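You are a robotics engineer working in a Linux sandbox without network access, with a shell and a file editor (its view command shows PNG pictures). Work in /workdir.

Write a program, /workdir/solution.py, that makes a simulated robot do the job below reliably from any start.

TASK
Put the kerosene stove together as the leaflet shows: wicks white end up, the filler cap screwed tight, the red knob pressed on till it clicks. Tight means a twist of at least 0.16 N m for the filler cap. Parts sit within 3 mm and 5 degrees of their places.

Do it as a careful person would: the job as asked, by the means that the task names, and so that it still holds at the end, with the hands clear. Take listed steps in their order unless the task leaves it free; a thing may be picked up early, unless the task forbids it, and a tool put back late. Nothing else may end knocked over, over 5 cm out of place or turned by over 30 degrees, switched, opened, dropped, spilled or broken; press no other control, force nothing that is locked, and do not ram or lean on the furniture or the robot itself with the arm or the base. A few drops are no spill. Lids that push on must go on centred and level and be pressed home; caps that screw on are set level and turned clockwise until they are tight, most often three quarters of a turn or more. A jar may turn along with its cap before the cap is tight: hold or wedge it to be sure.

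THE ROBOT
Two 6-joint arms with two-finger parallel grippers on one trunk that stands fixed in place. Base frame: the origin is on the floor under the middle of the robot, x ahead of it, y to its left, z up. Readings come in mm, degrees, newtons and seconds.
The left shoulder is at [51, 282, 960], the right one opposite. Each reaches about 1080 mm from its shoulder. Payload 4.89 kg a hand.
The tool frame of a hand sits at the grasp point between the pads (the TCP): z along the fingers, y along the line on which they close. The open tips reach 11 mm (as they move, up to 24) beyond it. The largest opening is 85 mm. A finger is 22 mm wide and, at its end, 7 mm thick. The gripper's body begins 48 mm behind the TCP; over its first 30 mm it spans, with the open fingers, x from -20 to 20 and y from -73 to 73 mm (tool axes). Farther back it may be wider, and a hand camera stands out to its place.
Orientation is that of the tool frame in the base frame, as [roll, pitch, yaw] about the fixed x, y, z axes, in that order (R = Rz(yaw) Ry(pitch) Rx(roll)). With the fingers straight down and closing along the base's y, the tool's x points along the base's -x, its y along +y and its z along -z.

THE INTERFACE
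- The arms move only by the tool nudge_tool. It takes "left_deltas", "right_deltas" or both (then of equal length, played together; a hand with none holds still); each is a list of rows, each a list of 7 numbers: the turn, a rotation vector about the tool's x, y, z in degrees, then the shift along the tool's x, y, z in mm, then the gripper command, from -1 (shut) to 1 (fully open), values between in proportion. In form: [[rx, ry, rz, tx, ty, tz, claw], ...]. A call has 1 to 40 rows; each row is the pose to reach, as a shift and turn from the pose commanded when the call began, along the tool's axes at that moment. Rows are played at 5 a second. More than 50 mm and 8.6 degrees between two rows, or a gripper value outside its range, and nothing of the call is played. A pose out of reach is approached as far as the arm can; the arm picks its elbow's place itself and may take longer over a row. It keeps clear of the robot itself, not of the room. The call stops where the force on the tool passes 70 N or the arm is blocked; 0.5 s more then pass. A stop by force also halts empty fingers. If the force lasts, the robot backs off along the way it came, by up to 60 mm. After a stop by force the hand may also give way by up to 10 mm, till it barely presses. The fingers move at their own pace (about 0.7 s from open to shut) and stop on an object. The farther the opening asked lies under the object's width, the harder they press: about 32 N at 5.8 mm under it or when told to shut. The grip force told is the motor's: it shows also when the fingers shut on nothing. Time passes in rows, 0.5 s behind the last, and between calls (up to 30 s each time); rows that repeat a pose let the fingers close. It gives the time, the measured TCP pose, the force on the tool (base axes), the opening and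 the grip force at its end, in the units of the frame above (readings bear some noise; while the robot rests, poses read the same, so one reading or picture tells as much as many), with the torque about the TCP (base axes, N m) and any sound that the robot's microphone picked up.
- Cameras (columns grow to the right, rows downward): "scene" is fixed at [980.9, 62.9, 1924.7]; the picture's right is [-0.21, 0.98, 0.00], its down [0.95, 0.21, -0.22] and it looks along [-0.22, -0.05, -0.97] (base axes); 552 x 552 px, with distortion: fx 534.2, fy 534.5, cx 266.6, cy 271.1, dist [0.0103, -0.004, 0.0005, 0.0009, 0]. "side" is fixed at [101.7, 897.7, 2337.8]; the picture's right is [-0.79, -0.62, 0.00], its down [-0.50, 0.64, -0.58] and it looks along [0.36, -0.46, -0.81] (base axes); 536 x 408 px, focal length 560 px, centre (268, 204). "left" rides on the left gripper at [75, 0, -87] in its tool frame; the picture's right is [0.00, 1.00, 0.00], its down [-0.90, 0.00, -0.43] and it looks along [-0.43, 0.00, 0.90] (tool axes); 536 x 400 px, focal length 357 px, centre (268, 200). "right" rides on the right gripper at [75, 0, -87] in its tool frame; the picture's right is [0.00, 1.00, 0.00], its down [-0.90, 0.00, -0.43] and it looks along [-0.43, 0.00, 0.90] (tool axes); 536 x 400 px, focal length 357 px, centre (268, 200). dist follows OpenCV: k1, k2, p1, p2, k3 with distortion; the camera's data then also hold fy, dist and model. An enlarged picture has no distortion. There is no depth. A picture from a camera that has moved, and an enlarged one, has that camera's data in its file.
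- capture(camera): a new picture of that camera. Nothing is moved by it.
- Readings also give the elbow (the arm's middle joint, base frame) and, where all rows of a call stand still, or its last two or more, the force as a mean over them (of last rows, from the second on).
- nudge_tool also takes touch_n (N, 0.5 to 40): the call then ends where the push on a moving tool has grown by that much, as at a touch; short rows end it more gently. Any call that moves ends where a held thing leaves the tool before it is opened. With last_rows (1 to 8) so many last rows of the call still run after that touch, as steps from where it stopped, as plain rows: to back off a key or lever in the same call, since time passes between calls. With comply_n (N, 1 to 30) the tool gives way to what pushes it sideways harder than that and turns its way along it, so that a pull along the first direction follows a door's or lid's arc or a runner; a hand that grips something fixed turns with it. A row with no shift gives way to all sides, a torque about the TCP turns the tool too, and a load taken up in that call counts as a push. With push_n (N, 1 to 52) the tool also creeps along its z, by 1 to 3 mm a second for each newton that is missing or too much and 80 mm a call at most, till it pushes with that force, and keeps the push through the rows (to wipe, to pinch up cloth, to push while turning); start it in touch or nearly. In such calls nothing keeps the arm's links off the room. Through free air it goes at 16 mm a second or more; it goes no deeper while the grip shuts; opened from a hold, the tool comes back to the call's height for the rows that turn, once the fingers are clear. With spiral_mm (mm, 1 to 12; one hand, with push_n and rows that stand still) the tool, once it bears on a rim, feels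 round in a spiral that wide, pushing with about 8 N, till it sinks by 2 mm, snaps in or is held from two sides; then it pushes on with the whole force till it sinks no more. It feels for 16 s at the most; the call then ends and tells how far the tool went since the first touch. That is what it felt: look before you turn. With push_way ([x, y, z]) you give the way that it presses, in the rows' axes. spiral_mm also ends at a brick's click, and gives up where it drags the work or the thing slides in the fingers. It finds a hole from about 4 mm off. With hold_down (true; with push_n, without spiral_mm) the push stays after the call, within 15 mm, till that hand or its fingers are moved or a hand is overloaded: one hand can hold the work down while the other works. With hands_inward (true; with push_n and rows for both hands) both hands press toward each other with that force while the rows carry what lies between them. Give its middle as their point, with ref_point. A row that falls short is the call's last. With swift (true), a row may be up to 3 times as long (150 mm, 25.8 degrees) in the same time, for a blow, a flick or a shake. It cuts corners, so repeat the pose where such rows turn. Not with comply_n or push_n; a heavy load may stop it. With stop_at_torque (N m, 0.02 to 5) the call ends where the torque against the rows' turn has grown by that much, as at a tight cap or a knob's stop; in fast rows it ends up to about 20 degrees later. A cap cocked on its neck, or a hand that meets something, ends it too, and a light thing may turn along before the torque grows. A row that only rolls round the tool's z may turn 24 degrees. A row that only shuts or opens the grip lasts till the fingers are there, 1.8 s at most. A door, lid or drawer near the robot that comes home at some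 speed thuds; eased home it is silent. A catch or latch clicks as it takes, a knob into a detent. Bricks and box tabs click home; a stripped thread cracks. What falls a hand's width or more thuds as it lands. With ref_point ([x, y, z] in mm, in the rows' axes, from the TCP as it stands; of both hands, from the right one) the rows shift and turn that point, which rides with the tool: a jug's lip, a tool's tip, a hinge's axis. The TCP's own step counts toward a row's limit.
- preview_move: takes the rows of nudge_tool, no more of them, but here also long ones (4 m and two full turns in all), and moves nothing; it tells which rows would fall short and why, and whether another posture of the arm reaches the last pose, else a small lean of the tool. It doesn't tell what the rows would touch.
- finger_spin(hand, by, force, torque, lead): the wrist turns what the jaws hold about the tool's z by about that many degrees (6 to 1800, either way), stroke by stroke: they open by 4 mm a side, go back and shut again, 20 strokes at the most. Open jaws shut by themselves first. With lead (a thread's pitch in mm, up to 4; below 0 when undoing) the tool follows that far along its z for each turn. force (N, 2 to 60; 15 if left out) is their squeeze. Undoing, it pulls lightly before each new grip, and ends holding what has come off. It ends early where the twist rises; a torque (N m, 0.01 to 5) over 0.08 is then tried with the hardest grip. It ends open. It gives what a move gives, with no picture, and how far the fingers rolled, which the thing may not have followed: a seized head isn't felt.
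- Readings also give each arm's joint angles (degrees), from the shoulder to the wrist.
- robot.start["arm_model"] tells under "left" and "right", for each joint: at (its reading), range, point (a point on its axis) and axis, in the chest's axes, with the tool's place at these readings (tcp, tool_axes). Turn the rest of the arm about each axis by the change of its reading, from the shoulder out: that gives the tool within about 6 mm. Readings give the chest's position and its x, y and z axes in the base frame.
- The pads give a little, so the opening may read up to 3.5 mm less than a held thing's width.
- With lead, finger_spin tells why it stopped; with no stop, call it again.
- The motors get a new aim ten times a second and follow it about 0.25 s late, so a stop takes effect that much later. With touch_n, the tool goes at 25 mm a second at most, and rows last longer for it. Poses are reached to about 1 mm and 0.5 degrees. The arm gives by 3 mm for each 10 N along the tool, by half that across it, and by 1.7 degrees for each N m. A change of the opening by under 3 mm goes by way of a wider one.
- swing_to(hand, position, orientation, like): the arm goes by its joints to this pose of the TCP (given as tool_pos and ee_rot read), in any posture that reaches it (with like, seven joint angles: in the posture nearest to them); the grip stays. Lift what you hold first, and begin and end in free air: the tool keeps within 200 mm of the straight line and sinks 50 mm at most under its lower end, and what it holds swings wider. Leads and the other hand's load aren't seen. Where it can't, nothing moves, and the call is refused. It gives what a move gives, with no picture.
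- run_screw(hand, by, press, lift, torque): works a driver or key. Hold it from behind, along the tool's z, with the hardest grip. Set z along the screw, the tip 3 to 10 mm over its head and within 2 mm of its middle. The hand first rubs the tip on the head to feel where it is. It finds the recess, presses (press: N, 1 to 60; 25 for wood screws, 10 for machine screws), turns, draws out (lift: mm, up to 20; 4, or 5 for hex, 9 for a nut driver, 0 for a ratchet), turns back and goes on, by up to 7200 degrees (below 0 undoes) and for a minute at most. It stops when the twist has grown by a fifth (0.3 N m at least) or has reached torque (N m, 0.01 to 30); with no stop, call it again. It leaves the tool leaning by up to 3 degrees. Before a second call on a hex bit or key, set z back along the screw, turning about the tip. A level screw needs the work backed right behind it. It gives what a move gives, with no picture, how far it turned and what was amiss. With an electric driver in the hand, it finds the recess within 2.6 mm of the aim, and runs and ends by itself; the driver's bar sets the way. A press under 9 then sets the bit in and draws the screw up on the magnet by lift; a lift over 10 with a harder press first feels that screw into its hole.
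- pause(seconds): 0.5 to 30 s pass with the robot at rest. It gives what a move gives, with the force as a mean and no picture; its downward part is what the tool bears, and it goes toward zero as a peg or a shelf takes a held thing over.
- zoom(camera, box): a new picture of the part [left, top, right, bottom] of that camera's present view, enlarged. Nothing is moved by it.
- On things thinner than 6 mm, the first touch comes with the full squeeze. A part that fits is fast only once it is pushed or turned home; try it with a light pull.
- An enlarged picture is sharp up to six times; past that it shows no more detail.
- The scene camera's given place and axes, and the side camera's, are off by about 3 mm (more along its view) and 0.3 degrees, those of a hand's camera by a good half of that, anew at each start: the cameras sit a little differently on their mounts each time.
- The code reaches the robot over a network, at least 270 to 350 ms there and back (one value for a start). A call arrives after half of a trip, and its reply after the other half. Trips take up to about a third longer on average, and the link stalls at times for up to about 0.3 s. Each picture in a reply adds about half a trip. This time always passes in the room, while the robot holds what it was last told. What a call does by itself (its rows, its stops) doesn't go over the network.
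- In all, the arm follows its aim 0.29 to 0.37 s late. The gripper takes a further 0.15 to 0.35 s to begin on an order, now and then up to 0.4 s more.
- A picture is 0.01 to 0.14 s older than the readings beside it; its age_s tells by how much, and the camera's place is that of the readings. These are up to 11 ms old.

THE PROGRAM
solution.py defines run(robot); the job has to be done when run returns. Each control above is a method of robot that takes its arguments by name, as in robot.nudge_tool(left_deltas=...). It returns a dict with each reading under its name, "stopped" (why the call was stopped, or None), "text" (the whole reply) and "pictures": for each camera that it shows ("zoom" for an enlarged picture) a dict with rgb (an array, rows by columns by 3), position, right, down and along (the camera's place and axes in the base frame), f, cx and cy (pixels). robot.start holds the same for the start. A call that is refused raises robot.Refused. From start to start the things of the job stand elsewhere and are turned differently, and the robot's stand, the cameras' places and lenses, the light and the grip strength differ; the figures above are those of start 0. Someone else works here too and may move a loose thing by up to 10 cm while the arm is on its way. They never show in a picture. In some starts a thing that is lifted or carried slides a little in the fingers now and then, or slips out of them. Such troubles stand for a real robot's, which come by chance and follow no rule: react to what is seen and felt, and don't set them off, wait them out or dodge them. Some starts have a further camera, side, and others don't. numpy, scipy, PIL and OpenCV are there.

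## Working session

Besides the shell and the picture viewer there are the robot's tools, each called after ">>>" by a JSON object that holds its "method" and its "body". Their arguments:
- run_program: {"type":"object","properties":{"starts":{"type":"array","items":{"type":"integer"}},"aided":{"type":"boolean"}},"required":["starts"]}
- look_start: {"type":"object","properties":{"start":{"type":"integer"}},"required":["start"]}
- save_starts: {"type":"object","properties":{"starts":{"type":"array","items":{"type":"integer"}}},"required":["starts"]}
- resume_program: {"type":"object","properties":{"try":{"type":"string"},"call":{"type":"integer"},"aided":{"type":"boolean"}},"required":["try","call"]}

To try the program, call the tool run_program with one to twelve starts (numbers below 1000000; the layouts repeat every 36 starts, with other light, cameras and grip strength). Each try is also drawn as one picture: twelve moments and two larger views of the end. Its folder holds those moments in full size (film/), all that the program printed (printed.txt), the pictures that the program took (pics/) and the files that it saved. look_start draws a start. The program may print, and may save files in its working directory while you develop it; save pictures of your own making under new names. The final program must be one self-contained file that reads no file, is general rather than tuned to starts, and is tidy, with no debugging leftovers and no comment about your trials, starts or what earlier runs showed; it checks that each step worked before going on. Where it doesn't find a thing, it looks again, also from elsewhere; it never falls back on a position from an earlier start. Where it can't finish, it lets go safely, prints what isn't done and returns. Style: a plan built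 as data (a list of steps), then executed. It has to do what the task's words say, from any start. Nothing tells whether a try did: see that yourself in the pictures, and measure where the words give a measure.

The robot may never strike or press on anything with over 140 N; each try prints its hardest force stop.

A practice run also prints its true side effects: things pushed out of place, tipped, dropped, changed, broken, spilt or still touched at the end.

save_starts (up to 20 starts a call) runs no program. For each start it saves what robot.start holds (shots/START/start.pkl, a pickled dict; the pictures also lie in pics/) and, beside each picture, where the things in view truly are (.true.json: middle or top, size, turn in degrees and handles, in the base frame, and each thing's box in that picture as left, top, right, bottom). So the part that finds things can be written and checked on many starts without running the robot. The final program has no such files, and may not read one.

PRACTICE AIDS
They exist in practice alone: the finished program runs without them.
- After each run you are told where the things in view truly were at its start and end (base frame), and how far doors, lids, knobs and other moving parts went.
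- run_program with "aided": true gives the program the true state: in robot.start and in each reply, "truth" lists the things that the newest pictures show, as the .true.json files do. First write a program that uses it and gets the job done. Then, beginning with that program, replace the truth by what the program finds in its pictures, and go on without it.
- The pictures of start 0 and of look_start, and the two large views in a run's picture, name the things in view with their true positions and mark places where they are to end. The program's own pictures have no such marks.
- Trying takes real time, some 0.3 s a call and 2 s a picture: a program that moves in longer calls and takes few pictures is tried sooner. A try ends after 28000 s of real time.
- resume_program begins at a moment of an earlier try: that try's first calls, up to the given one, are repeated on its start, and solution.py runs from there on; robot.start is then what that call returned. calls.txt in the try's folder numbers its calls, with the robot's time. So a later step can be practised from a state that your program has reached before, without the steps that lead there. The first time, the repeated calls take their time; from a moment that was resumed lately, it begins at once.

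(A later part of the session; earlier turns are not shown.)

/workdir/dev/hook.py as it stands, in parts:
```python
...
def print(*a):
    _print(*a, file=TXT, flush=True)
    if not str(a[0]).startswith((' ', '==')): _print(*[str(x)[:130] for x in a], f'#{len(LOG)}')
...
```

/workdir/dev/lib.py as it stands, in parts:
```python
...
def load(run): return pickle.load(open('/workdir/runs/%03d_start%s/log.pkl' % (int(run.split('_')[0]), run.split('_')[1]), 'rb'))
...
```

```bash
cd /workdir && cat src/p4_job.py; cat dev/hook.py
```

```text
# -------------------------------------------------------------------------------------- the job

@dataclass(frozen=True, eq=False)
class Seat:
    """Where a part belongs on the tank."""
    kind: Kind
    place: np.ndarray           # of its foot, in the tank's frame
    entry: float                # how much higher its foot meets the seat's edge
    fasten: Callable            # brings it home from there, and tells whether it got there


class Job:
    LOOSE = (TANK, SHIELD, RING, WICK_BLOCK, POST_BLOCK, KNOB, CAP, SPREADER, OUTER, INNER)
    STORES = {WICK_BLOCK: (WICK, WICK_STORE), POST_BLOCK: (POST, POST_STORE)}
    TRIES = 5

    def __init__(self, robot):
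        self.robot = robot
        self.arms = [Arm(robot, 'left'), Arm(robot, 'right')]
        self.edge, self.scene_error, self.doubted = None, np.zeros(3), set()
        self.things = [Thing(kind) for kind in self.LOOSE]
        self.tank = self.things[0]
        for block in self.things[:]:
            kind, places = self.STORES.get(block.kind, (None, []))
            block.pose = standing(ORIGIN) if places else None
            self.things += [Thing(kind, standing(place), block) for place in places]

    def attempt(self, step):
        """Does a step; after each trouble it looks at the table anew and goes on from there."""
        self.doubted.clear()
        for tries in range(self.TRIES):
            try:
                if tries:
                    self.recover()
                step.action(self, *step.arguments)
                return True
            except (Trouble, self.robot.Refused) as trouble:
                print(f'{step.title}: {trouble}')
        return False

    def recover(self):
        for arm in self.arms:
            if arm.load and arm.load.seat is None:
                self.set_down(arm)
        self.survey()

    def give_up(self):
        """Puts what is held back where it came from, and takes the hands away."""
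        for arm in self.arms:
            try:
                if arm.load:
                    self.travel(arm, arm.source)
                    self.set_down(arm)
                self.park(arm)
            except (Trouble, self.robot.Refused) as trouble:
                print(f'letting go: {trouble}')

    # -- what is where

    def other(self, arm):
        return self.arms[arm is self.arms[0]]

    def placed(self, but=None):
        """The things whose place is known and that are not in a hand."""
        away = [arm.load for arm in self.arms if arm.load] + [but] * bool(but)
        return [thing for thing in self.things if thing.pose and thing not in away and thing.on not in away]

    def relocate(self, thing, pose):
        """Notes a new place for a thing and for all that it bears."""
        for other in self.things:
            if other.on is thing:
                other.pose = pose @ thing.pose.inverse() @ other.pose
        thing.pose = pose

    def seat_pose(self, seat):
        return self.tank.pose @ standing(seat.place)

    # -- getting about

    def travel(self, arm, goal, gap=None):
        """Goes up and across until it is over the goal, high over all that stands near the way."""
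        other, start, gap = self.other(arm), arm.aim, gap or arm.gap
        count = 2 + int(max(flat(goal.p - start.p) / 30, abs(heading_of(goal) - heading_of(start)) / 7))
        way = [between(start, goal, share) for share in np.linspace(0, 1, count)]
        crossing = arm.side * (goal.p[1] - other.pose.p[1]) < 100
        if not other.load and (crossing or min(flat(pose.p - other.pose.p) for pose in way[count // 2:]) < 175):
            self.park(other)
        points = np.vstack(hand_points(round(arm.opening if arm.load else max(gap, arm.gap))))
        if arm.load:
            points = np.vstack([points, arm.hold(arm.load.kind.points())])
        clutter = Clutter(self.placed())
        level = max(pose.p[2] + clutter.headroom(pose(points), 120) for pose in way)
        way = [arm.raised(pose, level) for pose in way]
        if any(clutter.headroom(pose(points), 6) > 11 for pose in way[2:-2]):
            raise Trouble(f'the {arm.name} hand does not reach high enough')
        if way[0].p[2] > start.p[2] + 2:
            arm.go(way[0], step=30, rest=0)
        arm.go(*way[1:], gap=gap, step=48)

    def descend(self, arm, goal):
        """Comes down slowly, ready to stop at a touch."""
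        if np.linalg.norm(goal.p - arm.aim.p) > 1:
            arm.go(goal, step=5, touch_n=4)

    def park(self, arm):
        if flat(arm.aim.p - arm.parking().p) > 20:
            self.travel(arm, arm.parking())

    def watch(self, arm):
        """Takes the idle hand to where its camera sees the stove from the side, clear of the other."""
        other = self.other(arm)
        busy = np.vstack(hand_points(round(other.opening)))
        busy = np.vstack([other.pose.shifted(z * UP)(busy) for z in (0, -60, -120)])
        for distance in range(450, 700, 50):
            axes = tool_axes(-60 * arm.side, 33)
            goal = Pose(self.tank.pose.p + 150 * UP - axes @ CAMERA_MOUNT([0, 0, distance]), axes)
            if cdist(busy, goal(hand_points(85)[0])).min() > 50:
                break
        if np.linalg.norm(arm.aim.p - goal.p) > 25:
            self.travel(arm, goal, gap=85)

    # -- seeing

    def look(self, arm, points=None):
        view = arm.look(points)
        view.hide(self.other(arm).bodies())
        return view

    def match(self, thing, views):
        for arm in self.arms:
            if arm.load:
                self.relocate(arm.load, arm.pose @ arm.hold)
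        others = [other for other in self.things
                  if other.pose and other is not thing and flat(other.pose.p - thing.pose.p) < 400]
        return Match(thing.kind, views, others)

    def survey(self):
        """Finds in the fixed camera all that stands loose on the table."""
        for arm in self.arms:
            self.park(arm)
        view = View(self.robot.capture(camera='scene')['pictures']['scene'])
        view.told = view.told.shifted(-self.scene_error)
        survey, found, missing = Survey(view), [], []
        self.edge = survey.edge
        for thing in self.things:
            if thing.on is None and thing.kind in self.LOOSE and all(thing is not arm.load for arm in self.arms):
                score, pose = survey.find(thing.kind, found)
                if score < 0.55:
                    missing.append(thing.kind.name)
                    continue
                if thing.kind.symmetry == 180 and abs(wrap(pose.yaw - thing.pose.yaw)) > 90:
                    pose = pose @ standing(ORIGIN, 180)
                self.relocate(thing, pose)
                found.append(thing)
        if missing:
            raise Trouble('not found: ' + ', '.join(missing))

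    def locate_standing(self, match, pose, reach):
        """Fits a thing that stands flat on the table, up to so far from where it is expected."""
        turn = 4 if match.kind.symmetry else 0
        pose = match.search([pose], lattice(x=(reach, 1.5), y=(reach, 1.5), rz=(turn, 1)), pose.p, 1.0)
        return match.refine(pose, (3, 3, 0, 0, 0, turn / 2), pose.p)

    def locate_stored(self, match, pose):
        """Fits a wick or a post that leans in its hole."""
        lean = np.degrees(6 / match.kind.height)
        pose = match.search([pose], lattice(rx=(lean, lean / 8), ry=(lean, lean / 8)), pose.p, 0.7)
        return match.refine(pose, (0.5, 0.5, 0, 2, 2, 0), pose.p, (1.2, 0.6))

    def locate_free(self, match, pose, pivot, tool=None):
        """Fits all freedoms of a part. If it is not near the pose, it may have slid in the tool."""
        kind = match.kind
        lean = np.degrees(1.5 / max(kind.height, kind.radius, 30))
        searches = [([pose], lattice()),
                    ([pose], lattice(x=(3, 1.5), y=(3, 1.5), z=(12, 1.5), rx=(5 * lean, lean), ry=(5 * lean, lean)))]
        if tool:
            swings = [moved(pose, np.r_[0, 0, 0, angle * tool.R[:, 1]], pivot)
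                      for angle in np.arange(-30, 30, 1.5 * lean)]
            slides = lattice(x=(12, 1.5), z=(21, 1.5))[:, :3] @ tool.R.T
            searches.append((swings, np.hstack([slides, 0 * slides])))
        best = (-1.0, pose)
        for (poses, motions), enough in zip(searches, (0.72, 0.6, 0)):
            fit = match.refine(match.search(poses, motions, pivot, 1.0),
                               (3, 3, 3, 3, 3, 2 * bool(kind.symmetry)), pivot, (1.5, 0.8, 0.5))
            best = max(best, (match.support(fit), fit), key=lambda entry: entry[0])
            if best[0] > enough:
                break
        return best[1]

    def measure(self, thing, views, reach=12):
        """Notes where exactly a thing is. Tells whether it was seen."""
        match, holder = self.match(thing, views), next((arm for arm in self.arms if arm.load is thing), None)
        if holder:
            pose = self.locate_free(match, thing.pose, holder.pose([0, 0, 15]), holder.pose)
        elif thing.on is self.tank:
            pose = self.locate_free(match, thing.pose, thing.pose.p)
        elif thing.on:
            pose = self.locate_stored(match, thing.pose)
        else:
            pose = self.locate_standing(match, thing.pose, reach)
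        if match.support(pose) < 0.45:
            return False
        self.relocate(thing, pose)
        if holder:
            holder.hold = holder.pose.inverse() @ pose
        return True

    def confirm(self, thing, views, reach=12):
        if not self.measure(thing, views, reach):
            raise Trouble(f'the {thing.kind.name} is not where it was expected')

    def check_neighbours(self, target, view):
        """Makes sure that nothing near the target has been moved, as far as the picture shows."""
        for thing in self.placed(but=target.on or target):
            if thing.on is None and thing not in self.doubted and thing.room(target.pose.p) < 220:
                match = self.match(thing, [view])
                if match.extent(thing.pose) > 30:
                    if match.support(self.locate_standing(match, thing.pose, 9)) < 0.35:
                        self.doubted.add(thing)
                        raise Trouble(f'the {thing.kind.name} seems to have been moved')

    def calibrate(self, arm):
        """Finds how the hand's camera sits on its mount, from several views of the tank."""
        first, matches, poses = not any(each.calibrated for each in self.arms), [], []
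        self.park(self.other(arm))
        for stand in ((300, 0, 0), (215, -50, 0), (195, 0, 25), (215, 50, 0), None):
            if stand:
                self.travel(arm, arm.viewpoint(self.tank.pose.p + 100 * UP, *stand), gap=85)
            else:
                self.watch(arm)
            match = self.match(self.tank, [self.look(arm, self.tank.pose(circle(124, 100)))])
            pose = self.locate_standing(match, poses[0] if poses else self.tank.pose, 9 if poses else 27)
            poses.append(match.refine(pose, (3, 3, 3, 0.5, 0.5, 2), pose.p + 100 * UP))
            matches.append(match)
            if match.support(poses[-1]) < 0.5:
                raise Trouble('the tank is not where it was expected')
        start, amounts = standing([*poses[0].p[:2], TABLE], poses[0].yaw), np.zeros(9)

        def apply(x):
            arm.mount_error = Pose(3 * x[:3], rotation(0.3 * x[3:6]))
            return moved(start, np.array([*(10 * x[6:8]), 0, 0, 0, 2 * x[8]]), start.p)

        for reach in (1.0, 0.8, 0.6):
            sightings = [seen for match, pose in zip(matches, poses) for seen in match.sightings(pose, reach)]
            amounts = least_squares(lambda x: np.append(Match.misses(apply(x), sightings), 0.7 * x),
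                                    amounts, loss='soft_l1' if reach == 1 else 'cauchy', f_scale=0.4).x
            poses = [apply(amounts)] * len(matches)
        if min(match.support(poses[0]) for match in matches) < 0.6:
            arm.mount_error = Pose(ORIGIN)
            raise Trouble('the views of the tank do not agree')
        arm.calibrated = True
        if first:
            self.scene_error = self.tank.pose.p - poses[0].p
            for thing in self.placed():
                thing.pose = thing.pose.shifted(-self.scene_error)
        self.relocate(self.tank, poses[0])

    def calibrate_cameras(self):
        for arm in sorted(self.arms, key=lambda arm: flat(self.tank.pose.p - arm.base)):
            if not arm.calibrated:
                self.calibrate(arm)

    # -- taking things up and putting them down

    def plan_grasp(self, thing, goal, tilts, lift, arms=None, without=None):
        """The arm, tool pose and tilt that suit both a thing's place and its goal, or None."""
        kind, best = thing.kind, (np.inf, None)
        things = self.placed(but=without)
        clutter, at_goal = Clutter(things), Clutter([other for other in things if other is not thing])
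        for arm in arms or self.arms:
            for tilt, hold in holds(kind, tilts):
                cost = 0.3 * tilt + 0.02 * flat(thing.pose.p - arm.base)
                if cost > best[0]:
                    break
                frames = turned(kind, thing.pose)
                if kind is TANK:
                    frames = [frame for frame in frames if np.isfinite(best_tool(
                        arm, [goal @ thing.pose.inverse() @ frame], hold, 50, clutter, thing, lift)[0])]
                else:
                    above = max(thing.pose.p[2] + lift - goal.p[2], 0)
                    cost += best_tool(arm, turned(kind, goal), hold, kind.grip.release, at_goal, thing, above)[0]
                more, tool = best_tool(arm, frames, hold, kind.grip.approach, clutter, thing, min(lift, 130))
                if cost + more < best[0]:
                    best = cost + more, (arm, tool, tilt)
        return best[1] if best[0] < 130 else None

    def grasp(self, thing, goal, tilts, lift):
        """Looks at a thing from above and from close by, then grips it. Gives the arm that holds it."""
        kind, grip = thing.kind, thing.kind.grip
        plan = self.plan_grasp(thing, goal, tilts, lift)
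        if plan is None:
            raise Trouble(f'there is no way to grip the {kind.name}')
        arm, tool, tilt = plan
        hover = max(kind.height - grip.tips, 0) + 22
        self.travel(arm, tool.shifted(hover * UP), gap=grip.approach)
        for _ in range(2):
            view = self.look(arm)
            for each in filter(None, (thing.on, thing)):
                self.confirm(each, [view])
            self.check_neighbours(thing, view)
            tool = (self.plan_grasp(thing, goal, [tilt], lift, [arm]) or plan)[1]
            if abs(heading_of(tool) - heading_of(arm.aim)) > 12 or flat(tool.p - arm.aim.p) > 15:
                self.travel(arm, tool.shifted(hover * UP))
            if arm.aim.p[2] < tool.p[2] + hover + 10:
                break
            self.descend(arm, tool.shifted(hover * UP))
        stopped = arm.move(tool.shifted((hover - 12) * UP), tool, step=5, touch_n=4)
< truncated lines 309-373 >
... 0.1 * flat(places - pose.p)).argmin()]
            if strain(pose.p) - strain(place) < 20 or strain(pose.p) < 35:
                place = pose.p
            goals = [standing(place, pose.yaw + turn) for turn in sorted(range(-170, 180, 10), key=abs)]
            goal = next((goal for goal in goals if capped or neck_reach(goal) < 875), goals[0])
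            if goal is goals[0] and place is pose.p:
                return
            if not self.plan_grasp(self.tank, goal, TANK.grip.tilts, 10):
                goal = goals[0] if place is not pose.p else pose.towards(goal, 0.5)
            self.slide(self.tank, goal, TANK.grip.tilts)

    def fetch(self, thing):
        """Slides a thing that is too far or too crowded for a good grip to a better place."""
        base = min((arm.base for arm in self.arms), key=lambda base: flat(thing.pose.p - base))
        places = self.free_places(thing)
        room = np.min([other.room(places) for other in self.placed(but=thing) if other.on is None], 0)
        cost = (np.maximum(flat(places - base), 900) + 0.3 * flat(places - thing.pose.p)
                - np.minimum(room - thing.kind.radius, 70))
        tilts = STEEP_TILTS if thing.kind.grip.aside else thing.kind.grip.tilts
        self.slide(thing, Pose(places[cost.argmin()], thing.pose.R), tilts)

    # -- fitting a part

    def hover_heights(self, seat):
        """The heights over its seat at which a held part is lined up."""
        if seat.kind in (OUTER, SHIELD):
            inside = self.seat_pose(seat)(np.vstack([circle(r, 0) for r in (1, 25, seat.kind.radius - 5)]))
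            return [Clutter(self.placed()).headroom(inside, 2), seat.entry + 9]
        return [seat.entry + 12]

    def pick(self, seat):
        """Takes up a part for this seat. Gives the arm that holds it."""
        kind, goal = seat.kind, self.seat_pose(seat)
        stock = ([thing for thing in self.things if thing.seat is seat]
                 or [thing for thing in self.things if thing.kind is kind and thing.seat is None])
        stock = sorted((thing for thing in stock if thing.pose), key=lambda t: t.pose.p[0] + 0.3 * abs(t.pose.p[1]))
        if not stock:
            raise Trouble(f'the {kind.name} is not found')
        level = goal.p[2] + max(self.hover_heights(seat)[0], 50)
        thing = next((thing for thing in stock
                      if self.plan_grasp(thing, goal, kind.grip.tilts, level - thing.pose.p[2])), None)
        if thing is None:
            thing = stock[0]
            if thing.on is None:
                self.fetch(thing)
        arm = self.grasp(thing, goal, kind.grip.tilts, level - thing.pose.p[2])
        thing.on, thing.seat = None, seat
        arm.go(arm.aim.shifted(32 * UP), step=6, rest=0)
        return arm

    def both_views(self, arm, seat, pose):
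        """Pictures of a part and its seat from the working hand and from the side."""
        points = np.vstack([pose(seat.kind.points()), self.seat_pose(seat)(circle(32, seat.entry))])
        views = [self.look(each, points) for each in (arm, self.other(arm))]
        match = self.match(self.tank, views)
        tank = match.refine(self.tank.pose, (1, 1, 0, 0, 0, 0.4), self.tank.pose.p, (1.5, 0.8))
        if match.support(tank) > 0.5:
            self.relocate(self.tank, tank)
        elif match.extent(tank) > 60:
            self.confirm(self.tank, views)
        return views

    def tool_over(self, arm, seat, height, choose=False):
        """The tool pose that has the held part upright and that high over its seat."""
        frames, hold = turned(seat.kind, self.seat_pose(seat)), arm.hold.inverse()
        if choose:
            tool = best_tool(arm, frames, hold, seat.kind.grip.release, Clutter(self.placed()), arm.load, height)[1]
            if tool is None:
                raise Trouble(f'the seat of the {seat.kind.name} is out of reach')
        elif seat.kind.symmetry:
            tool = min((frame @ hold for frame in frames), key=lambda t: -np.trace(t.R.T @ arm.pose.R))
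        else:
            tool = standing(frames[0].p, (arm.pose @ arm.hold).yaw) @ hold
        return tool.shifted(height * UP)

    def align(self, arm, seat, height):
        """Brings the held part, as the cameras see it, straight over its seat."""
        thing = arm.load

        def askew():
            part, goal = arm.pose @ arm.hold, self.seat_pose(seat)
            twist = abs(wrap(4 * (part.yaw - goal.yaw))) / 2 if seat.kind.symmetry else 0
            return max(flat(part.p - goal.p), 0.6 * part.lean, twist)

        for _ in range(4):
            self.confirm(thing, self.both_views(arm, seat, arm.pose @ arm.hold))
            error = askew()
            for _ in range(3):
                if askew() > (0.55 if height < seat.entry + 20 else 1.5):
                    arm.correct(self.tool_over(arm, seat, height))
            if error < 3:
                return
        raise Trouble(f'the {thing.kind.name} does not stay still in the hand')

    def height_over(self, arm, seat):
        return (arm.pose @ arm.hold).p[2] - self.seat_pose(seat).p[2]

    def lower(self, arm, seat, force=3.0):
        """Down until it bears on something. Tells how high over its seat the part is then."""
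        if not arm.rise(-self.height_over(arm, seat) - 9, step=1.5, rest=0, touch_n=force):
            raise Trouble(f'the {seat.kind.name} meets no seat')
        return self.height_over(arm, seat)

    def rest_on(self, arm, seat):
        return any(self.lower(arm, seat, force) < 2 for force in (3, 2))

    def plug_in(self, arm, seat):
        """Pushes a wick or a post into its hole, feeling round for it if it stands on the rim."""
        if any(self.lower(arm, seat, 4) < 2.5 for _ in range(2)):
            return True
        arm.move(rest=3, push_n=8, spiral_mm=4, push_way=[float(v) for v in arm.aim.R.T @ -UP])
        return self.lower(arm, seat, 4) < 2.5

    def click_on(self, arm, seat):
        """Presses the knob down its spindle until it snaps."""
        self.lower(arm, seat)
        for _ in range(12):
            if 'snap' in arm.reply['text'] or 'click' in arm.reply['text']:
                return True
            if arm.force[2] > 22:
                break
            arm.rise(-2.5, step=2.5, rest=1)
        return False

    def screw_on(self, arm, seat):
        """Sets the cap on its neck and turns it until it is tight."""
        if self.lower(arm, seat) > 7.5:
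            return False
        for _ in range(4):
            reply = arm.read(self.robot.finger_spin(hand=arm.name, by=720, force=20, torque=0.25, lead=1.5))
            arm.aim, arm.gap, arm.reply = arm.pose, arm.opening, reply
            if 'torque asked' in reply['text']:
                return True
        return False

    def mount(self, arm, seat):
        """Carries the held part to its seat, brings it home there and lets it go."""
        thing, heights = arm.load, self.hover_heights(seat)
        self.travel(arm, self.tool_over(arm, seat, heights[0], choose=True))
        self.watch(self.other(arm))
        self.confirm(self.tank, [self.look(self.other(arm), self.tank.pose(TANK.points()))])
        for height in heights:
            self.descend(arm, self.tool_over(arm, seat, height))
            self.align(arm, seat, height)
        for _ in range(4):
            if seat.fasten(self, arm, seat):
                self.let_go(arm)
                thing.on, thing.pose = self.tank, self.seat_pose(seat)
                return
            arm.aim = Pose(arm.pose.p, arm.aim.R)
            arm.rise(heights[-1] - self.height_over(arm, seat), step=4)
            self.align(arm, seat, heights[-1])
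        raise Trouble(f'the {seat.kind.name} does not go onto its seat')

    def sits(self, arm, thing):
        """Whether a part is seen to sit in its place."""
        seen = self.measure(thing, self.both_views(arm, thing.seat, thing.pose))
        return seen and np.linalg.norm(thing.pose.p - self.seat_pose(thing.seat).p) < 2.5 and thing.pose.lean < 3.5

    def fit(self, seat):
        """Takes a part, sets it on its seat, and checks that it sits there."""
        for thing in self.things:
            if thing.seat is seat and thing.on is self.tank:
                arm = min(self.arms, key=lambda arm: flat(thing.pose.p - arm.base))
                self.travel(arm, arm.viewpoint(thing.pose.p, 170 + seat.kind.height, 0, 10), gap=85)
                self.watch(self.other(arm))
                self.confirm(self.tank, [self.look(self.other(arm), self.tank.pose(TANK.points()))])
                if self.sits(arm, thing):
                    return
        arm = next((arm for arm in self.arms if arm.load), None) or self.pick(seat)
        thing = arm.load
        self.mount(arm, seat)
        if not self.sits(arm, thing):
            raise Trouble(f'the {seat.kind.name} does not sit right')

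    def clear_hands(self):
        for arm in self.arms:
            self.park(arm)


@dataclass(frozen=True)
class Step:
    title: str
    action: Callable
    arguments: tuple = ()


def fitting(title, *seat):
    return Step(title, Job.fit, (Seat(*seat),))


PLAN = [
    Step('find the parts', Job.survey),
    Step('bring the tank within reach', Job.bring_tank),
    Step('calibrate the hand cameras', Job.calibrate_cameras),
    fitting('press the red knob on', KNOB, SPINDLE + 81.2 * UP, 12.3, Job.click_on),
    fitting('screw the filler cap on', CAP, NECK + 79.0 * UP, 10.3, Job.screw_on),
    Step('bring the tank within reach', Job.bring_tank),
    *(fitting(f'put wick {k + 1} in', WICK, hole + 85 * UP, 15.3, Job.plug_in) for k, hole in enumerate(WICK_HOLES)),
    fitting('set the inner chimney on', INNER, 100.3 * UP, 7.7, Job.rest_on),
    fitting('set the flame spreader on', SPREADER, 167.3 * UP, 8.0, Job.rest_on),
    fitting('set the outer chimney on', OUTER, 85.0 * UP, 15.3, Job.rest_on),
    fitting('set the heat shield on', SHIELD, 75.3 * UP, 10.0, Job.rest_on),
    *(fitting(f'put post {k + 1} in', POST, socket + 75.3 * UP, 30.0, Job.plug_in) for k, socket in enumerate(SOCKETS)),
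    fitting('lay the pan support on', RING, 211.0 * UP, 10.0, Job.rest_on),
    Step('take the hands away', Job.clear_hands),
]


def run(robot):
    job = Job(robot)
    for index, step in enumerate(PLAN):
        if not job.attempt(step):
            job.give_up()
            print('Not done: ' + '; '.join(rest.title for rest in PLAN[index:]))
            return
    print('The stove is put together.')


# ===== practice logging (not part of the final program) =====
import pickle, time, traceback, re
np.set_printoptions(suppress=True, precision=1, linewidth=200)
TXT = open('log.txt', 'w'); _print = print
def print(*a):
    _print(*a, file=TXT, flush=True)
    if not str(a[0]).startswith((' ', '==')): _print(*[str(x)[:130] for x in a], f'#{len(LOG)}')
LOG = []; T0 = time.time(); CTX = {'step': '', 'calls': 0}
def _f(p): return f'[{p.p[0]:.1f} {p.p[1]:.1f} {p.p[2]:.1f} lean {p.lean:.1f} yaw {p.yaw:.1f}]'
def _extra(rep):
    extra = [l[:260] for l in rep['text'].split('\n') if l and not l.startswith(('left_', 'right_', 'time_s', 'chest', 'left joints', 'right joints'))]
    return re.sub(r'stopped in row (\d+) .{0,14} the force on the tool changed by as much as was asked[^|]*', r'TOUCH@\1', ' | '.join(extra))
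class Spy:
    def __init__(self, robot): self.r = robot; self.start = robot.start; self.Refused = robot.Refused
    def __getattr__(self, name):
        def call(**k):
            rep = getattr(self.r, name)(**k); CTX['calls'] += 1
            if name in ('nudge_tool', 'finger_spin'):
                h = k.get('hand') or ('left' if 'left_deltas' in k else 'right'); rows = k.get(h + '_deltas', [])
                g = {x: y for x, y in k.items() if not x.endswith('deltas') and x not in ('push_way', 'hand')}
                print(f"   {CTX['calls']}{h[0]} t{rep['time_s']:.0f} n{len(rows)} {np.array(rep[h + '_tool_pos'])} F{np.array(rep[h + '_force'])} g{rep[h + '_finger_gap']}/{rep[h + '_grip_force']:.0f} {g or ''} {_extra(rep)}")
            return rep
        return call
_vinit = View.__init__
def vinit(self, picture, arm=None):
    _vinit(self, picture, arm); self.id = len(LOG)
    ok, jpg = cv2.imencode('.png', self.rgb)
    LOG.append(dict(step=CTX['step'], png=jpg, pic={k: v for k, v in picture.items() if k != 'rgb'}, arm=arm and arm.name, fits=[], cam=(self.camera.p, self.camera.R),
                    things=[(t.kind.name, t.pose.p, t.pose.R) for t in CTX['job'].things if t.pose], tool=arm and (arm.pose.p, arm.pose.R, arm.opening)))
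View.__init__ = vinit
_support = Match.support
def support(self, pose):
    s = _support(self, pose); n = 0
    for v in self.views:
        pix = np.vstack([np.zeros((0, 2))] + [t[2] for t in Match(self.kind, [v], self.others).traces(pose)]).astype('f4'); n += len(pix)
        LOG[v.id]['fits'].append(dict(kind=self.kind.name, p=pose.p, R=pose.R, s=s, views=[w.id for w in self.views], hidden=np.packbits(v.hidden), cam=(v.camera.p, v.camera.R), pix=pix))
    line = f'   see {self.kind.name} {[v.id for v in self.views]} {s:.2f}/{n} {_f(pose)}'
    if line != CTX.get('last'): print(line)
    CTX['last'] = line
    return s
Match.support = support
_find = Survey.find
def find(self, kind, others):
    r = _find(self, kind, others); print(f'   survey {kind.name} {r[0]:.2f} {r[1] and _f(r[1])}'); return r
Survey.find = find
def wrapm(name, after):
    f = getattr(Job, name)
    def g(self, *a, **k):
        r = f(self, *a, **k); after(self, r, *a, **k); return r
    setattr(Job, name, g)
wrapm('calibrate', lambda j, r, arm: print('  CAL', arm.name, arm.bias, arm.mount_error.p, rotation_vector(arm.mount_error.R).round(2).tolist(), _f(j.tank.pose), 'scene', j.scene_error))
wrapm('grasp', lambda j, r, t, *a, **k: print('  GRASP', t.kind.name, r.name, f'head {heading_of(r.pose):.0f} tilt {180-r.pose.lean:.0f} gap {r.opening} hold', r.hold.p))
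wrapm('sits', lambda j, r, arm, t: print('  SITS', t.kind.name, r, t.pose.p - j.seat_pose(t.seat).p, f'lean {t.pose.lean:.1f}'))
_measure = Job.measure
def measure(self, thing, views, *a, **k):
    arm = next((a for a in self.arms if a.load is thing), None); b = arm and arm.hold
    r = _measure(self, thing, views, *a, **k)
    if arm:
        pv = b.inverse()([0, 0, 15]); d = arm.hold(pv) - b(pv); w = rotation_vector(arm.hold.R @ b.R.T)
        print('  HELD', thing.kind.name, r, 'slid', d, 'turn', w, 'BIG' * int(np.abs(d).max() > 2.5 or np.abs(w[:2]).max() > 4))
    return r
Job.measure = measure
_attempt = Job.attempt
def attempt(self, step):
    CTX['step'] = step.title; CTX['job'] = self
    print(f'== {step.title} ({time.time() - T0:.0f}s real, call {CTX["calls"]})')
    return _attempt(self, step)
Job.attempt = attempt
_run = run
def run(robot):
    try:
        _run(Spy(robot))
    except Exception:
        _print(traceback.format_exc()[-1200:])
    pickle.dump(LOG, open('log.pkl', 'wb'))
    print(f'END {time.time() - T0:.0f}s real')
```

```bash
cd /workdir && sed -n 305,378p src/p4_job.py; cat dev/lib.py; cat dev/dry.py; cat dev/drops.py; cat dev/stats.py; cat dev/t1.py
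```

```text
            if arm.aim.p[2] < tool.p[2] + hover + 10:
                break
            self.descend(arm, tool.shifted(hover * UP))
        stopped = arm.move(tool.shifted((hover - 12) * UP), tool, step=5, touch_n=4)
        if stopped and arm.pose.p[2] > tool.p[2] + 1.5:
            raise Trouble(f'the fingers met something above the {kind.name}')
        seen = arm.pose.inverse() @ thing.pose
        arm.move(gap=0, rest=2)
        if not -2 < arm.opening - grip.width < 3 + 0.05 * tilt:
            arm.move(gap=grip.approach)
            raise Trouble(f'the fingers did not close on the {kind.name}')
        pinch = (tool.inverse() @ thing.pose).p[1]
        arm.load, arm.hold, arm.source = thing, Pose(np.array([seen.p[0], pinch, seen.p[2]]), seen.R), tool
        return arm

    def let_go(self, arm):
        """Opens the fingers and draws them up and off the thing."""
        thing, grip = arm.load, arm.load.kind.grip
        self.relocate(thing, arm.pose @ arm.hold)
        arm.aim = Pose(arm.pose.p, arm.aim.R)
        arm.load = None
        arm.move(gap=grip.release, rest=2)
        arm.rise(thing.kind.height - grip.tips + 25, step=12)

    def set_down(self, arm):
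        """Lowers what is held until it bears on what is under it, and lets it go."""
        arm.rise(TABLE - (arm.pose @ arm.hold).p[2] - 8, step=3, rest=0, touch_n=3)
        self.let_go(arm)

    def slide(self, thing, goal, tilts):
        """Carries a thing to another place on the table, just clear of the top."""
        arm = self.grasp(thing, goal, tilts, 10)
        lift = 12 if thing is self.tank else 7
        end = (goal @ thing.pose.inverse() @ arm.aim).shifted(lift * UP)
        arm.go(arm.aim.shifted(lift * UP), step=3)
        arm.go(end, step=8)
        arm.rise(-lift, step=2)
        self.let_go(arm)
        self.relocate(thing, goal)
        self.confirm(thing, [self.look(arm)])

    def free_places(self, thing):
        """The places that a thing can be slid to in a straight line, leaving room for the fingers."""
        radius, start = thing.kind.radius, thing.pose.p
        places = start + lattice(x=(200, 8), y=(200, 8))[:, :3]
        free = places[:, 0] > min(self.edge + radius + 8, start[0] - 1)
        ways = start + np.linspace(0, 1, 12)[:, None, None] * (places - start)
        for other in self.placed(but=thing):
            if other.on is None:
                now = other.room(start) - 1
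                free &= other.room(places) > min(radius + 32, now)
                free &= (other.room(ways) > min(radius + 12, now)).all(0)
        return places[free]

    def bring_tank(self):
        """Moves and turns the tank, if need be, so that both hands reach it well."""
        def strain(places):
            return sum(np.maximum(flat(places - arm.base) - 865, 0) ** 2 for arm in self.arms) ** 0.5

        def neck_reach(pose):
            return min(flat(pose(NECK) - arm.base) for arm in self.arms)

        nearest = min(self.arms, key=lambda arm: flat(self.tank.pose.p - arm.base))
        if not nearest.calibrated:
            self.calibrate(nearest)
        capped = any(thing.kind is CAP and thing.on is self.tank for thing in self.things)
        for _ in range(3):
            pose, places = self.tank.pose, self.free_places(self.tank)
            place = places[(strain(places) + 0.1 * flat(places - pose.p)).argmin()]
            if strain(pose.p) - strain(place) < 20 or strain(pose.p) < 35:
                place = pose.p
            goals = [standing(place, pose.yaw + turn) for turn in sorted(range(-170, 180, 10), key=abs)]
            goal = next((goal for goal in goals if capped or neck_reach(goal) < 875), goals[0])
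            if goal is goals[0] and place is pose.p:
import pickle, glob, sys
exec(''.join(open(f'/workdir/src/{f}').read() for f in ('p1_parts.py', 'p2_sight.py', 'p3_arm.py')))
np.set_printoptions(suppress=True, precision=2, linewidth=200)
def load(run): return pickle.load(open('/workdir/runs/%03d_start%s/log.pkl' % (int(run.split('_')[0]), run.split('_')[1]), 'rb'))
def view(L, i, k=-1):
    e = L[i]; v = View({**e['pic'], 'rgb': cv2.imdecode(e['png'], 1)}); v.id = i
    if 'cam' in e: v.told = Pose(*e['cam'])
    if e['fits']:
        f = e['fits'][k]; v.told = Pose(*f['cam']); h, w = v.hidden.shape
        v.hidden = np.unpackbits(f['hidden'])[:h * w].reshape(h, w).copy()
    return v
def pose_of(L, i, k=-1): f = L[i]['fits'][k]; return Pose(f['p'], f['R'])
def draw(match, pose, s=1.5):
    ims = []
    for v in match.views:
        im = cv2.resize(v.rgb, None, fx=s, fy=s, interpolation=cv2.INTER_CUBIC)
        for t in Match(match.kind, [v], match.others).traces(pose):
            for p in t[2]: cv2.circle(im, tuple(int(x) for x in np.round(((p + .5) * s - .5) * 16)), 14, (0, 255, 255), -1, cv2.LINE_AA, 4)
        ims.append(im)
    return ims
def sheet(ims, cols=3, name='/tmp/v.png', scale=1):
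    H = max(i.shape[0] for i in ims); W = max(i.shape[1] for i in ims)
    out = np.zeros((-(-len(ims) // cols) * H, min(cols, len(ims)) * W, 3), np.uint8)
    for k, im in enumerate(ims):
        y, x = k // cols * H, k % cols * W; out[y:y + im.shape[0], x:x + im.shape[1]] = im
    cv2.imwrite(name, cv2.resize(out, None, fx=scale, fy=scale, interpolation=cv2.INTER_AREA)[..., ::-1])
def fitshape(make, par, views, pose, floor=-np.inf, reaches=(1.2, 0.8, 0.5, 0.4), free=(1, 1, 0, 0, 0, 0), fixed=()):
    """make(par) -> outline function with a constant number of points."""
    names = [n for n in par if n not in fixed]; x0 = np.array([par[n] for n in names], float); x = np.r_[np.zeros(6), x0]; free = np.array(free)
    def pts(x, v):
        P = moved(pose, x[:6] * free, pose.p); C = make({**par, **dict(zip(names, x[6:]))})(pose.inverse()(v.camera.p))
        return P(np.vstack(C)), P(np.vstack(C) + .1 * unit(np.vstack([np.gradient(c, axis=0) for c in C])))
    for reach in reaches:
        obs = []
        for v in views:
            a, b = pts(x, v); pix = v.project(a); n = unit(v.project(b) - pix)[:, ::-1] * [1, -1]
            o, g = v.nearest_edges(pix, n, max(1.5, reach * v.scale(pose.p))); g &= v.shows(pix) & (a[:, 2] > floor)
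            obs.append((v, pix + o[:, None] * n, n, g))
        res = lambda x: np.concatenate([((v.project(pts(x, v)[0]) - e) * n).sum(1)[g] / v.scale(pose.p) * 3 for v, e, n, g in obs] + [0.3 * (x[6:] - x0), 0.01 * x[:6]])
        x = least_squares(res, x, loss='cauchy', f_scale=reach, max_nfev=30).x
    par = {**par, **dict(zip(names, x[6:].round(2).tolist()))}; P = moved(pose, x[:6] * free, pose.p)
    m = Match(Kind('k', [], make(par)), views, floor)
    print(par, P.p, f'lean {P.lean:.1f} yaw {P.yaw:.1f} support', [round(Match(m.kind, [v], floor).support(P), 2) for v in views])
    return draw(m, P, 1.2)
import sys,time,pickle
from tr import *
exec(''.join(open(f'/workdir/src/{n}.py').read() for n in('p1_parts','p2_sight','p3_arm','p4_job')))
np.set_printoptions(suppress=True,precision=0)
LAY=pickle.load(open('/workdir/dev/lay.pkl','rb'))
class Fake:
    def __init__(s,n):
        s.start=start(n);s.st=dict(s.start);s.rows=0;s.calls=0;s.pics=0;s.minspare=99
    def nudge_tool(s,**k):
        for a in s.job.arms:
            rows=k.get(a.name+'_deltas')
            if rows:
                assert len(rows)<=40
                r=np.array(rows);d=np.diff(np.vstack([np.zeros(7),r]),axis=0);assert np.linalg.norm(d[:,3:6],axis=1).max()<50,d
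                s.rows+=len(rows);s.calls+=1
                for row in r: s.minspare=min(s.minspare,a.plane(a.aim@Pose(row[3:6],rotation(row[:3])))[1])
                p=a.aim@Pose(r[-1,3:6],rotation(r[-1,:3]))
                s.st[a.name+'_tool_pos']=p.p;s.st[a.name+'_ee_rot']=Rotation.from_matrix(p.R).as_euler('xyz',degrees=True)
                s.st[a.name+'_finger_gap']=max(a.gap,s.width if a.gap==0 else 0)
        s.st['stopped']=None;s.st['text']='snap torque asked';return s.st
    def finger_spin(s,**k): return s.st
    def capture(s,camera,**k):
        s.pics+=1;a=[a for a in s.job.arms if a.name==camera][0];c=a.pose@CAMERA_MOUNT
        p=dict(rgb=np.zeros((40,53,3),'u1'),position=c.p,right=c.R[:,0],down=c.R[:,1],along=c.R[:,2],f=35.,cx=26,cy=20)
        return dict(pictures={camera:p,'zoom':p})
    zoom=capture
def survey(s):
    for a in s.arms: s.park(a)
    s.edge,L=s.robot.lay
    for t in s.things:
        if t.on is None: s.relocate(t,standing(*L[t.kind.name]))
Job.survey=survey
Job.measure=lambda s,*a:True
Job.check_neighbours=lambda s,*a:True
Job.both_views=lambda s,*a:[]
Job.lower=lambda s,arm,seat,f=3:(arm.rise(-s.height_over(arm,seat)),0)[1]
def cal(s,arm): arm.calibrated=True
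Job.calibrate=cal
_g=Job.grasp
def grasp(s,t,*a,**k):
    s.robot.width=t.kind.grip.width;arm=_g(s,t,*a,**k)
    c=Clutter(s.placed()).crowding(arm.pose,t.kind.grip.approach,t)
    s.robot.log.append(f'{t.kind.name[:5]}:{arm.name[0]}{180-arm.pose.lean:.0f}/{wrap(bearing(arm.pose.R[:,1])-90):.0f}'+(f'!{c:.0f}' if c>12 else ''));return arm
Job.grasp=grasp
_l=Job.let_go
def let_go(s,arm):
    t=arm.load;c=Clutter(s.placed()).crowding(arm.pose.shifted(4*UP*(t.kind is not TANK)),t.kind.grip.release,t);s.robot.log[-1]+=f'>{wrap(bearing(arm.pose.R[:,1])-90):.0f}'+(f'!{c:.0f}' if c>12 else '')+(f'{(arm.pose@arm.hold).p[:2]}' if t is s.tank else '')
    _l(s,arm)
Job.let_go=let_go
if __name__=='__main__':
  for n in eval(sys.argv[1]):
    t0=time.time();r=Fake(n);r.lay=LAY[n];r.log=[];j=Job(r);r.job=j
    if n==9: r.lay[1]['inner chimney']=(np.array([657,-297,740.]),0)
    try:
        for st in PLAN: getattr(j,st.action.__name__)(*st.arguments)
    except Trouble as e: r.log.append(f'TROUBLE {st.title} {e}')
    print(n,' '.join(l for l in r.log if len(sys.argv)>2 or not l.startswith('wick') or '!' in l),f'| rows {r.rows} calls {r.calls} pics {r.pics} spare {r.minspare:.0f} {time.time()-t0:.0f}s',flush=True)

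def _run(robot):
    job = Job(robot); rng = np.random.default_rng(int(abs(robot.start['left_tool_pos'][0]) * 10))
    for step in PLAN[:3]: job.attempt(step)
    seats = [s.arguments[0] for s in PLAN if s.arguments]
    order = [s for s in seats if s.kind is WICK] + [s for s in seats if s.kind is POST] + [s for s in seats if s.kind in (KNOB, CAP, SPREADER, INNER, OUTER)]
    for n, seat in enumerate(order):
        CTX['step'] = seat.kind.name
        try:
            arm = job.pick(seat); t = arm.load; src = t.pose.p.copy()
            goal = job.seat_pose(seat).p; way = (goal - src) * [1, 1, 0]; D = flat(way); u = way / D
            low = n % 2 == 0
            d = rng.uniform(0, max(flat(job.tank.pose.p - src) - 124 - seat.kind.radius - 30, 5)) if low else rng.uniform(0, D)
            h = (52 if seat.kind is WICK else 40) if low else 135
            if low and seat.kind not in (WICK, POST): h = 60
            top = arm.aim.shifted((TABLE + h - (arm.pose @ arm.hold).p[2]) * UP)
            if low:
                pts = np.vstack([*hand_points(20), arm.hold(t.kind.points())]); cl = Clutter(job.placed())
                top = top.shifted(max(0, max(cl.headroom(top.shifted(u * s)(pts), 6) - 9 for s in np.linspace(0, d + 20, 8))) * UP)
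            arm.go(top, step=30, rest=0)
            k = max(int(d / 20), 1); rows = [[0, 0, 0, *map(float, top.R.T @ u * min(d / k * (i + 1), d + 20)), -1.0 if i < k - 2 else (seat.kind.grip.width + 5) / 42.5 - 1] for i in range(k + 1)]
            rows += [rows[-1]] * 6
            rep = arm.read(robot.nudge_tool(**{arm.name + '_deltas': rows})); arm.aim = arm.pose; arm.load = None; arm.gap = arm.opening
            at = (arm.pose @ arm.hold).p; t.pose = None; job.things.remove(t)
            arm.move(gap=85, rest=2); robot.pause(seconds=2)
            spot = np.array([*(src + u * d)[:2], TABLE])
            job.travel(arm, arm.viewpoint(spot, 400, 0, 0)); v1 = job.look(arm)
            job.clear_hands()
            sv = View(robot.start['pictures']['scene']); c = np.clip(sv.project(spot), 90, 460).astype(int)
            rep = robot.zoom(camera='scene', box=[int(c[0] - 90), int(c[1] - 90), int(c[0] + 90), int(c[1] + 90)]); v2 = View(rep['pictures']['zoom'])
            LOG[v2.id].update(truth=rep.get('truth'), spot=spot, kind=seat.kind.name, err=job.scene_error, h=at[2] - TABLE, src=src)
            print('  DROP', seat.kind.name, v2.id, 'low' if low else 'high', spot, f'h {at[2]-TABLE:.0f} d {d:.0f}/{D:.0f}')
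        except (Trouble, robot.Refused) as e:
            print('trouble', e)
            try: job.give_up()
            except Exception as e: print(e)
    job.clear_hands(); View(robot.capture(camera='scene')['pictures']['scene'])

Job.TRIES = 3
def _run(robot):
    job = Job(robot); lost = 0
    for index, step in enumerate(PLAN):
        if not job.attempt(step):
            print('FAILED', step.title); lost += 1
            job.give_up()
            for t in job.things:
                if t.pose is None: job.things.remove(t); break
            if index < 3 or lost > 2: return
    print('The stove is put together.')
_check = Arm.check_load
def check_load(self):
    try: _check(self)
    except Trouble:
        self.look(); v = View(self.robot.capture(camera='scene')['pictures']['scene']); raise
Arm.check_load = check_load
import sys,time
from tr import *
from meas import save
exec(open('../src/p1_parts.py').read()+open('../src/p2_sight.py').read())
names={'tank':'stove tank'}
ims=[];out={}
for s in eval(sys.argv[1]):
    t0=time.time();v=View(start(s)['pictures']['scene']);S=Survey(v);T=truth(s);found=[];txt=f'{s} edge {S.edge}'
    im=cv2.resize(v.rgb,None,fx=2,fy=2,interpolation=cv2.INTER_CUBIC)
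    for k in(TANK,SHIELD,RING,WICK_BLOCK,POST_BLOCK,KNOB,CAP,SPREADER,OUTER,INNER):
        sc,p=S.find(k,found);found.append(Thing(k,p));t=T.get(names.get(k.name,k.name))
        sc2,_=S.find(k,found) if len(sys.argv)>2 else (0,0)
        txt+=f' | {k.name[:6]} {sc:.2f}'+(f'/{sc2:.2f}' if sc2 else '')+(f' {(p.p[:2]-t[0]["centre"][:2]).astype(int)}' if t else '')+(f' {wrap(p.yaw-t[0]["yaw"]+90):.0f}' if k is TANK else '')
        for u in v.project(p(np.vstack(k.outline(p.inverse()(v.told.p))))): cv2.circle(im,tuple(np.round(u*2+.5).astype(int)),1,(255,0,255),-1)
    out[s]=(S.edge,{t.kind.name:(t.pose.p,t.pose.yaw) for t in found})
    c=v.project(np.array([850,-50,740.]))*2;M=np.float32([[1,0,450-c[0]],[0,1,330-c[1]]])
    ims.append(cv2.warpAffine(im,M,(900,660)));print(txt,f'{time.time()-t0:.1f}s')
save(ims,'../pics/a.png',4,0.55);pickle.dump(out,open('lay.pkl','wb'))
```

```bash
cd /workdir && grep -h "left the tool" runs/019_start*/log.txt | cut -c1-330 | head -4; grep -h "finger_spin\|'by'" runs/019_start6/log.txt | cut -c1-520 | head -3; grep -h "spiral" runs/019_start*/log.txt | cut -c1-420 | head -3
cd dev && python -c "
import pickle,numpy as np
L=pickle.load(open('lay.pkl','rb'))
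for s,(e,T) in L.items():
    P=np.array([p[0] for p in T.values()]); k=list(T)
    print(s,e,'x %d %d y %d(%s) %d(%s)'%(P[:,0].min(),P[:,0].max(),P[:,1].min(),k[P[:,1].argmin()][:6],P[:,1].max(),k[P[:,1].argmax()][:6]),end=' | ')
"; python -c "
from lib import *
L=load('20_2')
e=[x for x in L if 'truth' in x][0]; print(e['truth'][:2], e['spot'], e['kind'])"; ls ../runs/016_start0 ../runs/016_start0/pics | head -20
```

```text
   208l t566 n12 [ 717.5 -229.4  932. ] F[-0.6  0.6 -0.4] g0.0/17  heard: thud, thud | stopped in row 2 (left hand): the held thing left the tool; the commanded pose is now the measured one
   331l t834 n14 [ 758.   238.8 1091. ] F[ 0.6 -0.2 -1. ] g85.1/0  stopped in row 1 (right hand): the held thing left the tool; the commanded pose is now the measured one
set the outer chimney on: the left hand was stopped on its way: stopped in row 1 (right hand): the held thing left the tool; the commanded pose is now the measured one
   43r t118 n17 [ 682.7 -233.6  890.4] F[ 0.1  0.  -0.4] g0.0/32  stopped in row 7 (right hand): the held thing left the tool; the commanded pose is now the measured one
   91l t264 n0 [815.2 105.2 847.6] F[-0.3  0.6 -0.7] g42.4/0 {'by': 720, 'force': 20, 'torque': 0.25, 'lead': 1.5} fingers rolled: 720.0 | strokes: 6
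   92l t304 n0 [815.2 105.2 845.9] F[-0.6  0.2  0.9] g42.4/0 {'by': 720, 'force': 20, 'torque': 0.25, 'lead': 1.5} fingers rolled: 365.0 | strokes: 5 | stopped: the twist at the wrist rose to the torque asked for
   412l t1030 n3 [703.2  12.9 956.5] F[-1.1  0.3  7.3] g11.8/40 {'push_n': 8, 'spiral_mm': 4} the left tool went since the first touch: [0.4, 0.0, -1.0]
   436l t1106 n3 [808.  -75.3 959.6] F[0.2 0.6 8.2] g11.6/40 {'push_n': 8, 'spiral_mm': 4} the left tool went since the first touch: [0.1, -0.8, -1.3]
   200r t536 n3 [779.8  43.8 877. ] F[-1.2 -1.   0.6] g7.7/40 {'push_n': 8, 'spiral_mm': 4} the right tool went since the first touch: [-0.5, 1.9, -0.1] | stopped in row 3 (right hand): it sank and bears again, or is held from two sides; the commanded pose is now the measured one
0 624.0 x 687 967 y -431(red kn) 355(post b) | 1 652.0 x 716 1063 y -560(flame ) 292(pan su) | 2 658.0 x 707 1066 y -460(inner ) 330(post b) | 3 618.0 x 656 970 y -591(inner ) 359(pan su) | 4 620.0 x 643 987 y -513(red kn) 367(pan su) | 5 614.0 x 639 1062 y -403(inner ) 411(pan su) | 6 660.0 x 713 1025 y -410(inner ) 403(post b) | 7 610.0 x 676 993 y -400(red kn) 452(pan su) | 8 608.0 x 677 987 y -388(red kn) 487(post b) | 9 616.0 x 681 1113 y -419(outer ) 446(pan su) | 10 616.0 x 665 961 y -495(outer ) 262(pan su) | 11 660.0 x 716 1046 y -393(red kn) 375(pan su) | 12 606.0 x 652 990 y -457(inner ) 404(post b) | 13 608.0 x 670 990 y -460(inner ) 332(pan su) | 14 656.0 x 719 1024 y -451(inner ) 373(post b) | 15 608.0 x 662 1129 y -378(red kn) 428(post b) | 16 612.0 x 677 1129 y -475(inner ) 347(pan su) | 17 592.0 x 646 963 y -325(inner ) 443(post b) | 18 658.0 x 713 990 y -529(inner ) 278(post b) | 19 620.0 x 633 1092 y -525(red kn) 333(pan su) | [{'name': 'stove tank', 'centre': [830.0, -8.0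, 794.0], 'size': [248.0, 248.0, 108.0], 'yaw': -88.0, 'tilt': 0, 'foot_top_z': [740.0, 848.0]}, {'name': 'wick', 'centre': [754.0, -154.0, 744.0], 'size': [8.0, 8.0, 42.0], 'yaw': 107.0, 'tilt': 90, 'foot_top_z': [738.0, 749.0]}] [ 744.8  -181.45  740.  ] wick
../runs/016_start0:
calls.txt
film
film.png
log.pkl
pics
printed.txt
solution.py

../runs/016_start0/pics:
000_left.json
000_left.png
000_right.json
000_right.png
000_scene.json
000_scene.png
000_side.json
000_side.png
003_scene.json
003_scene.png
```

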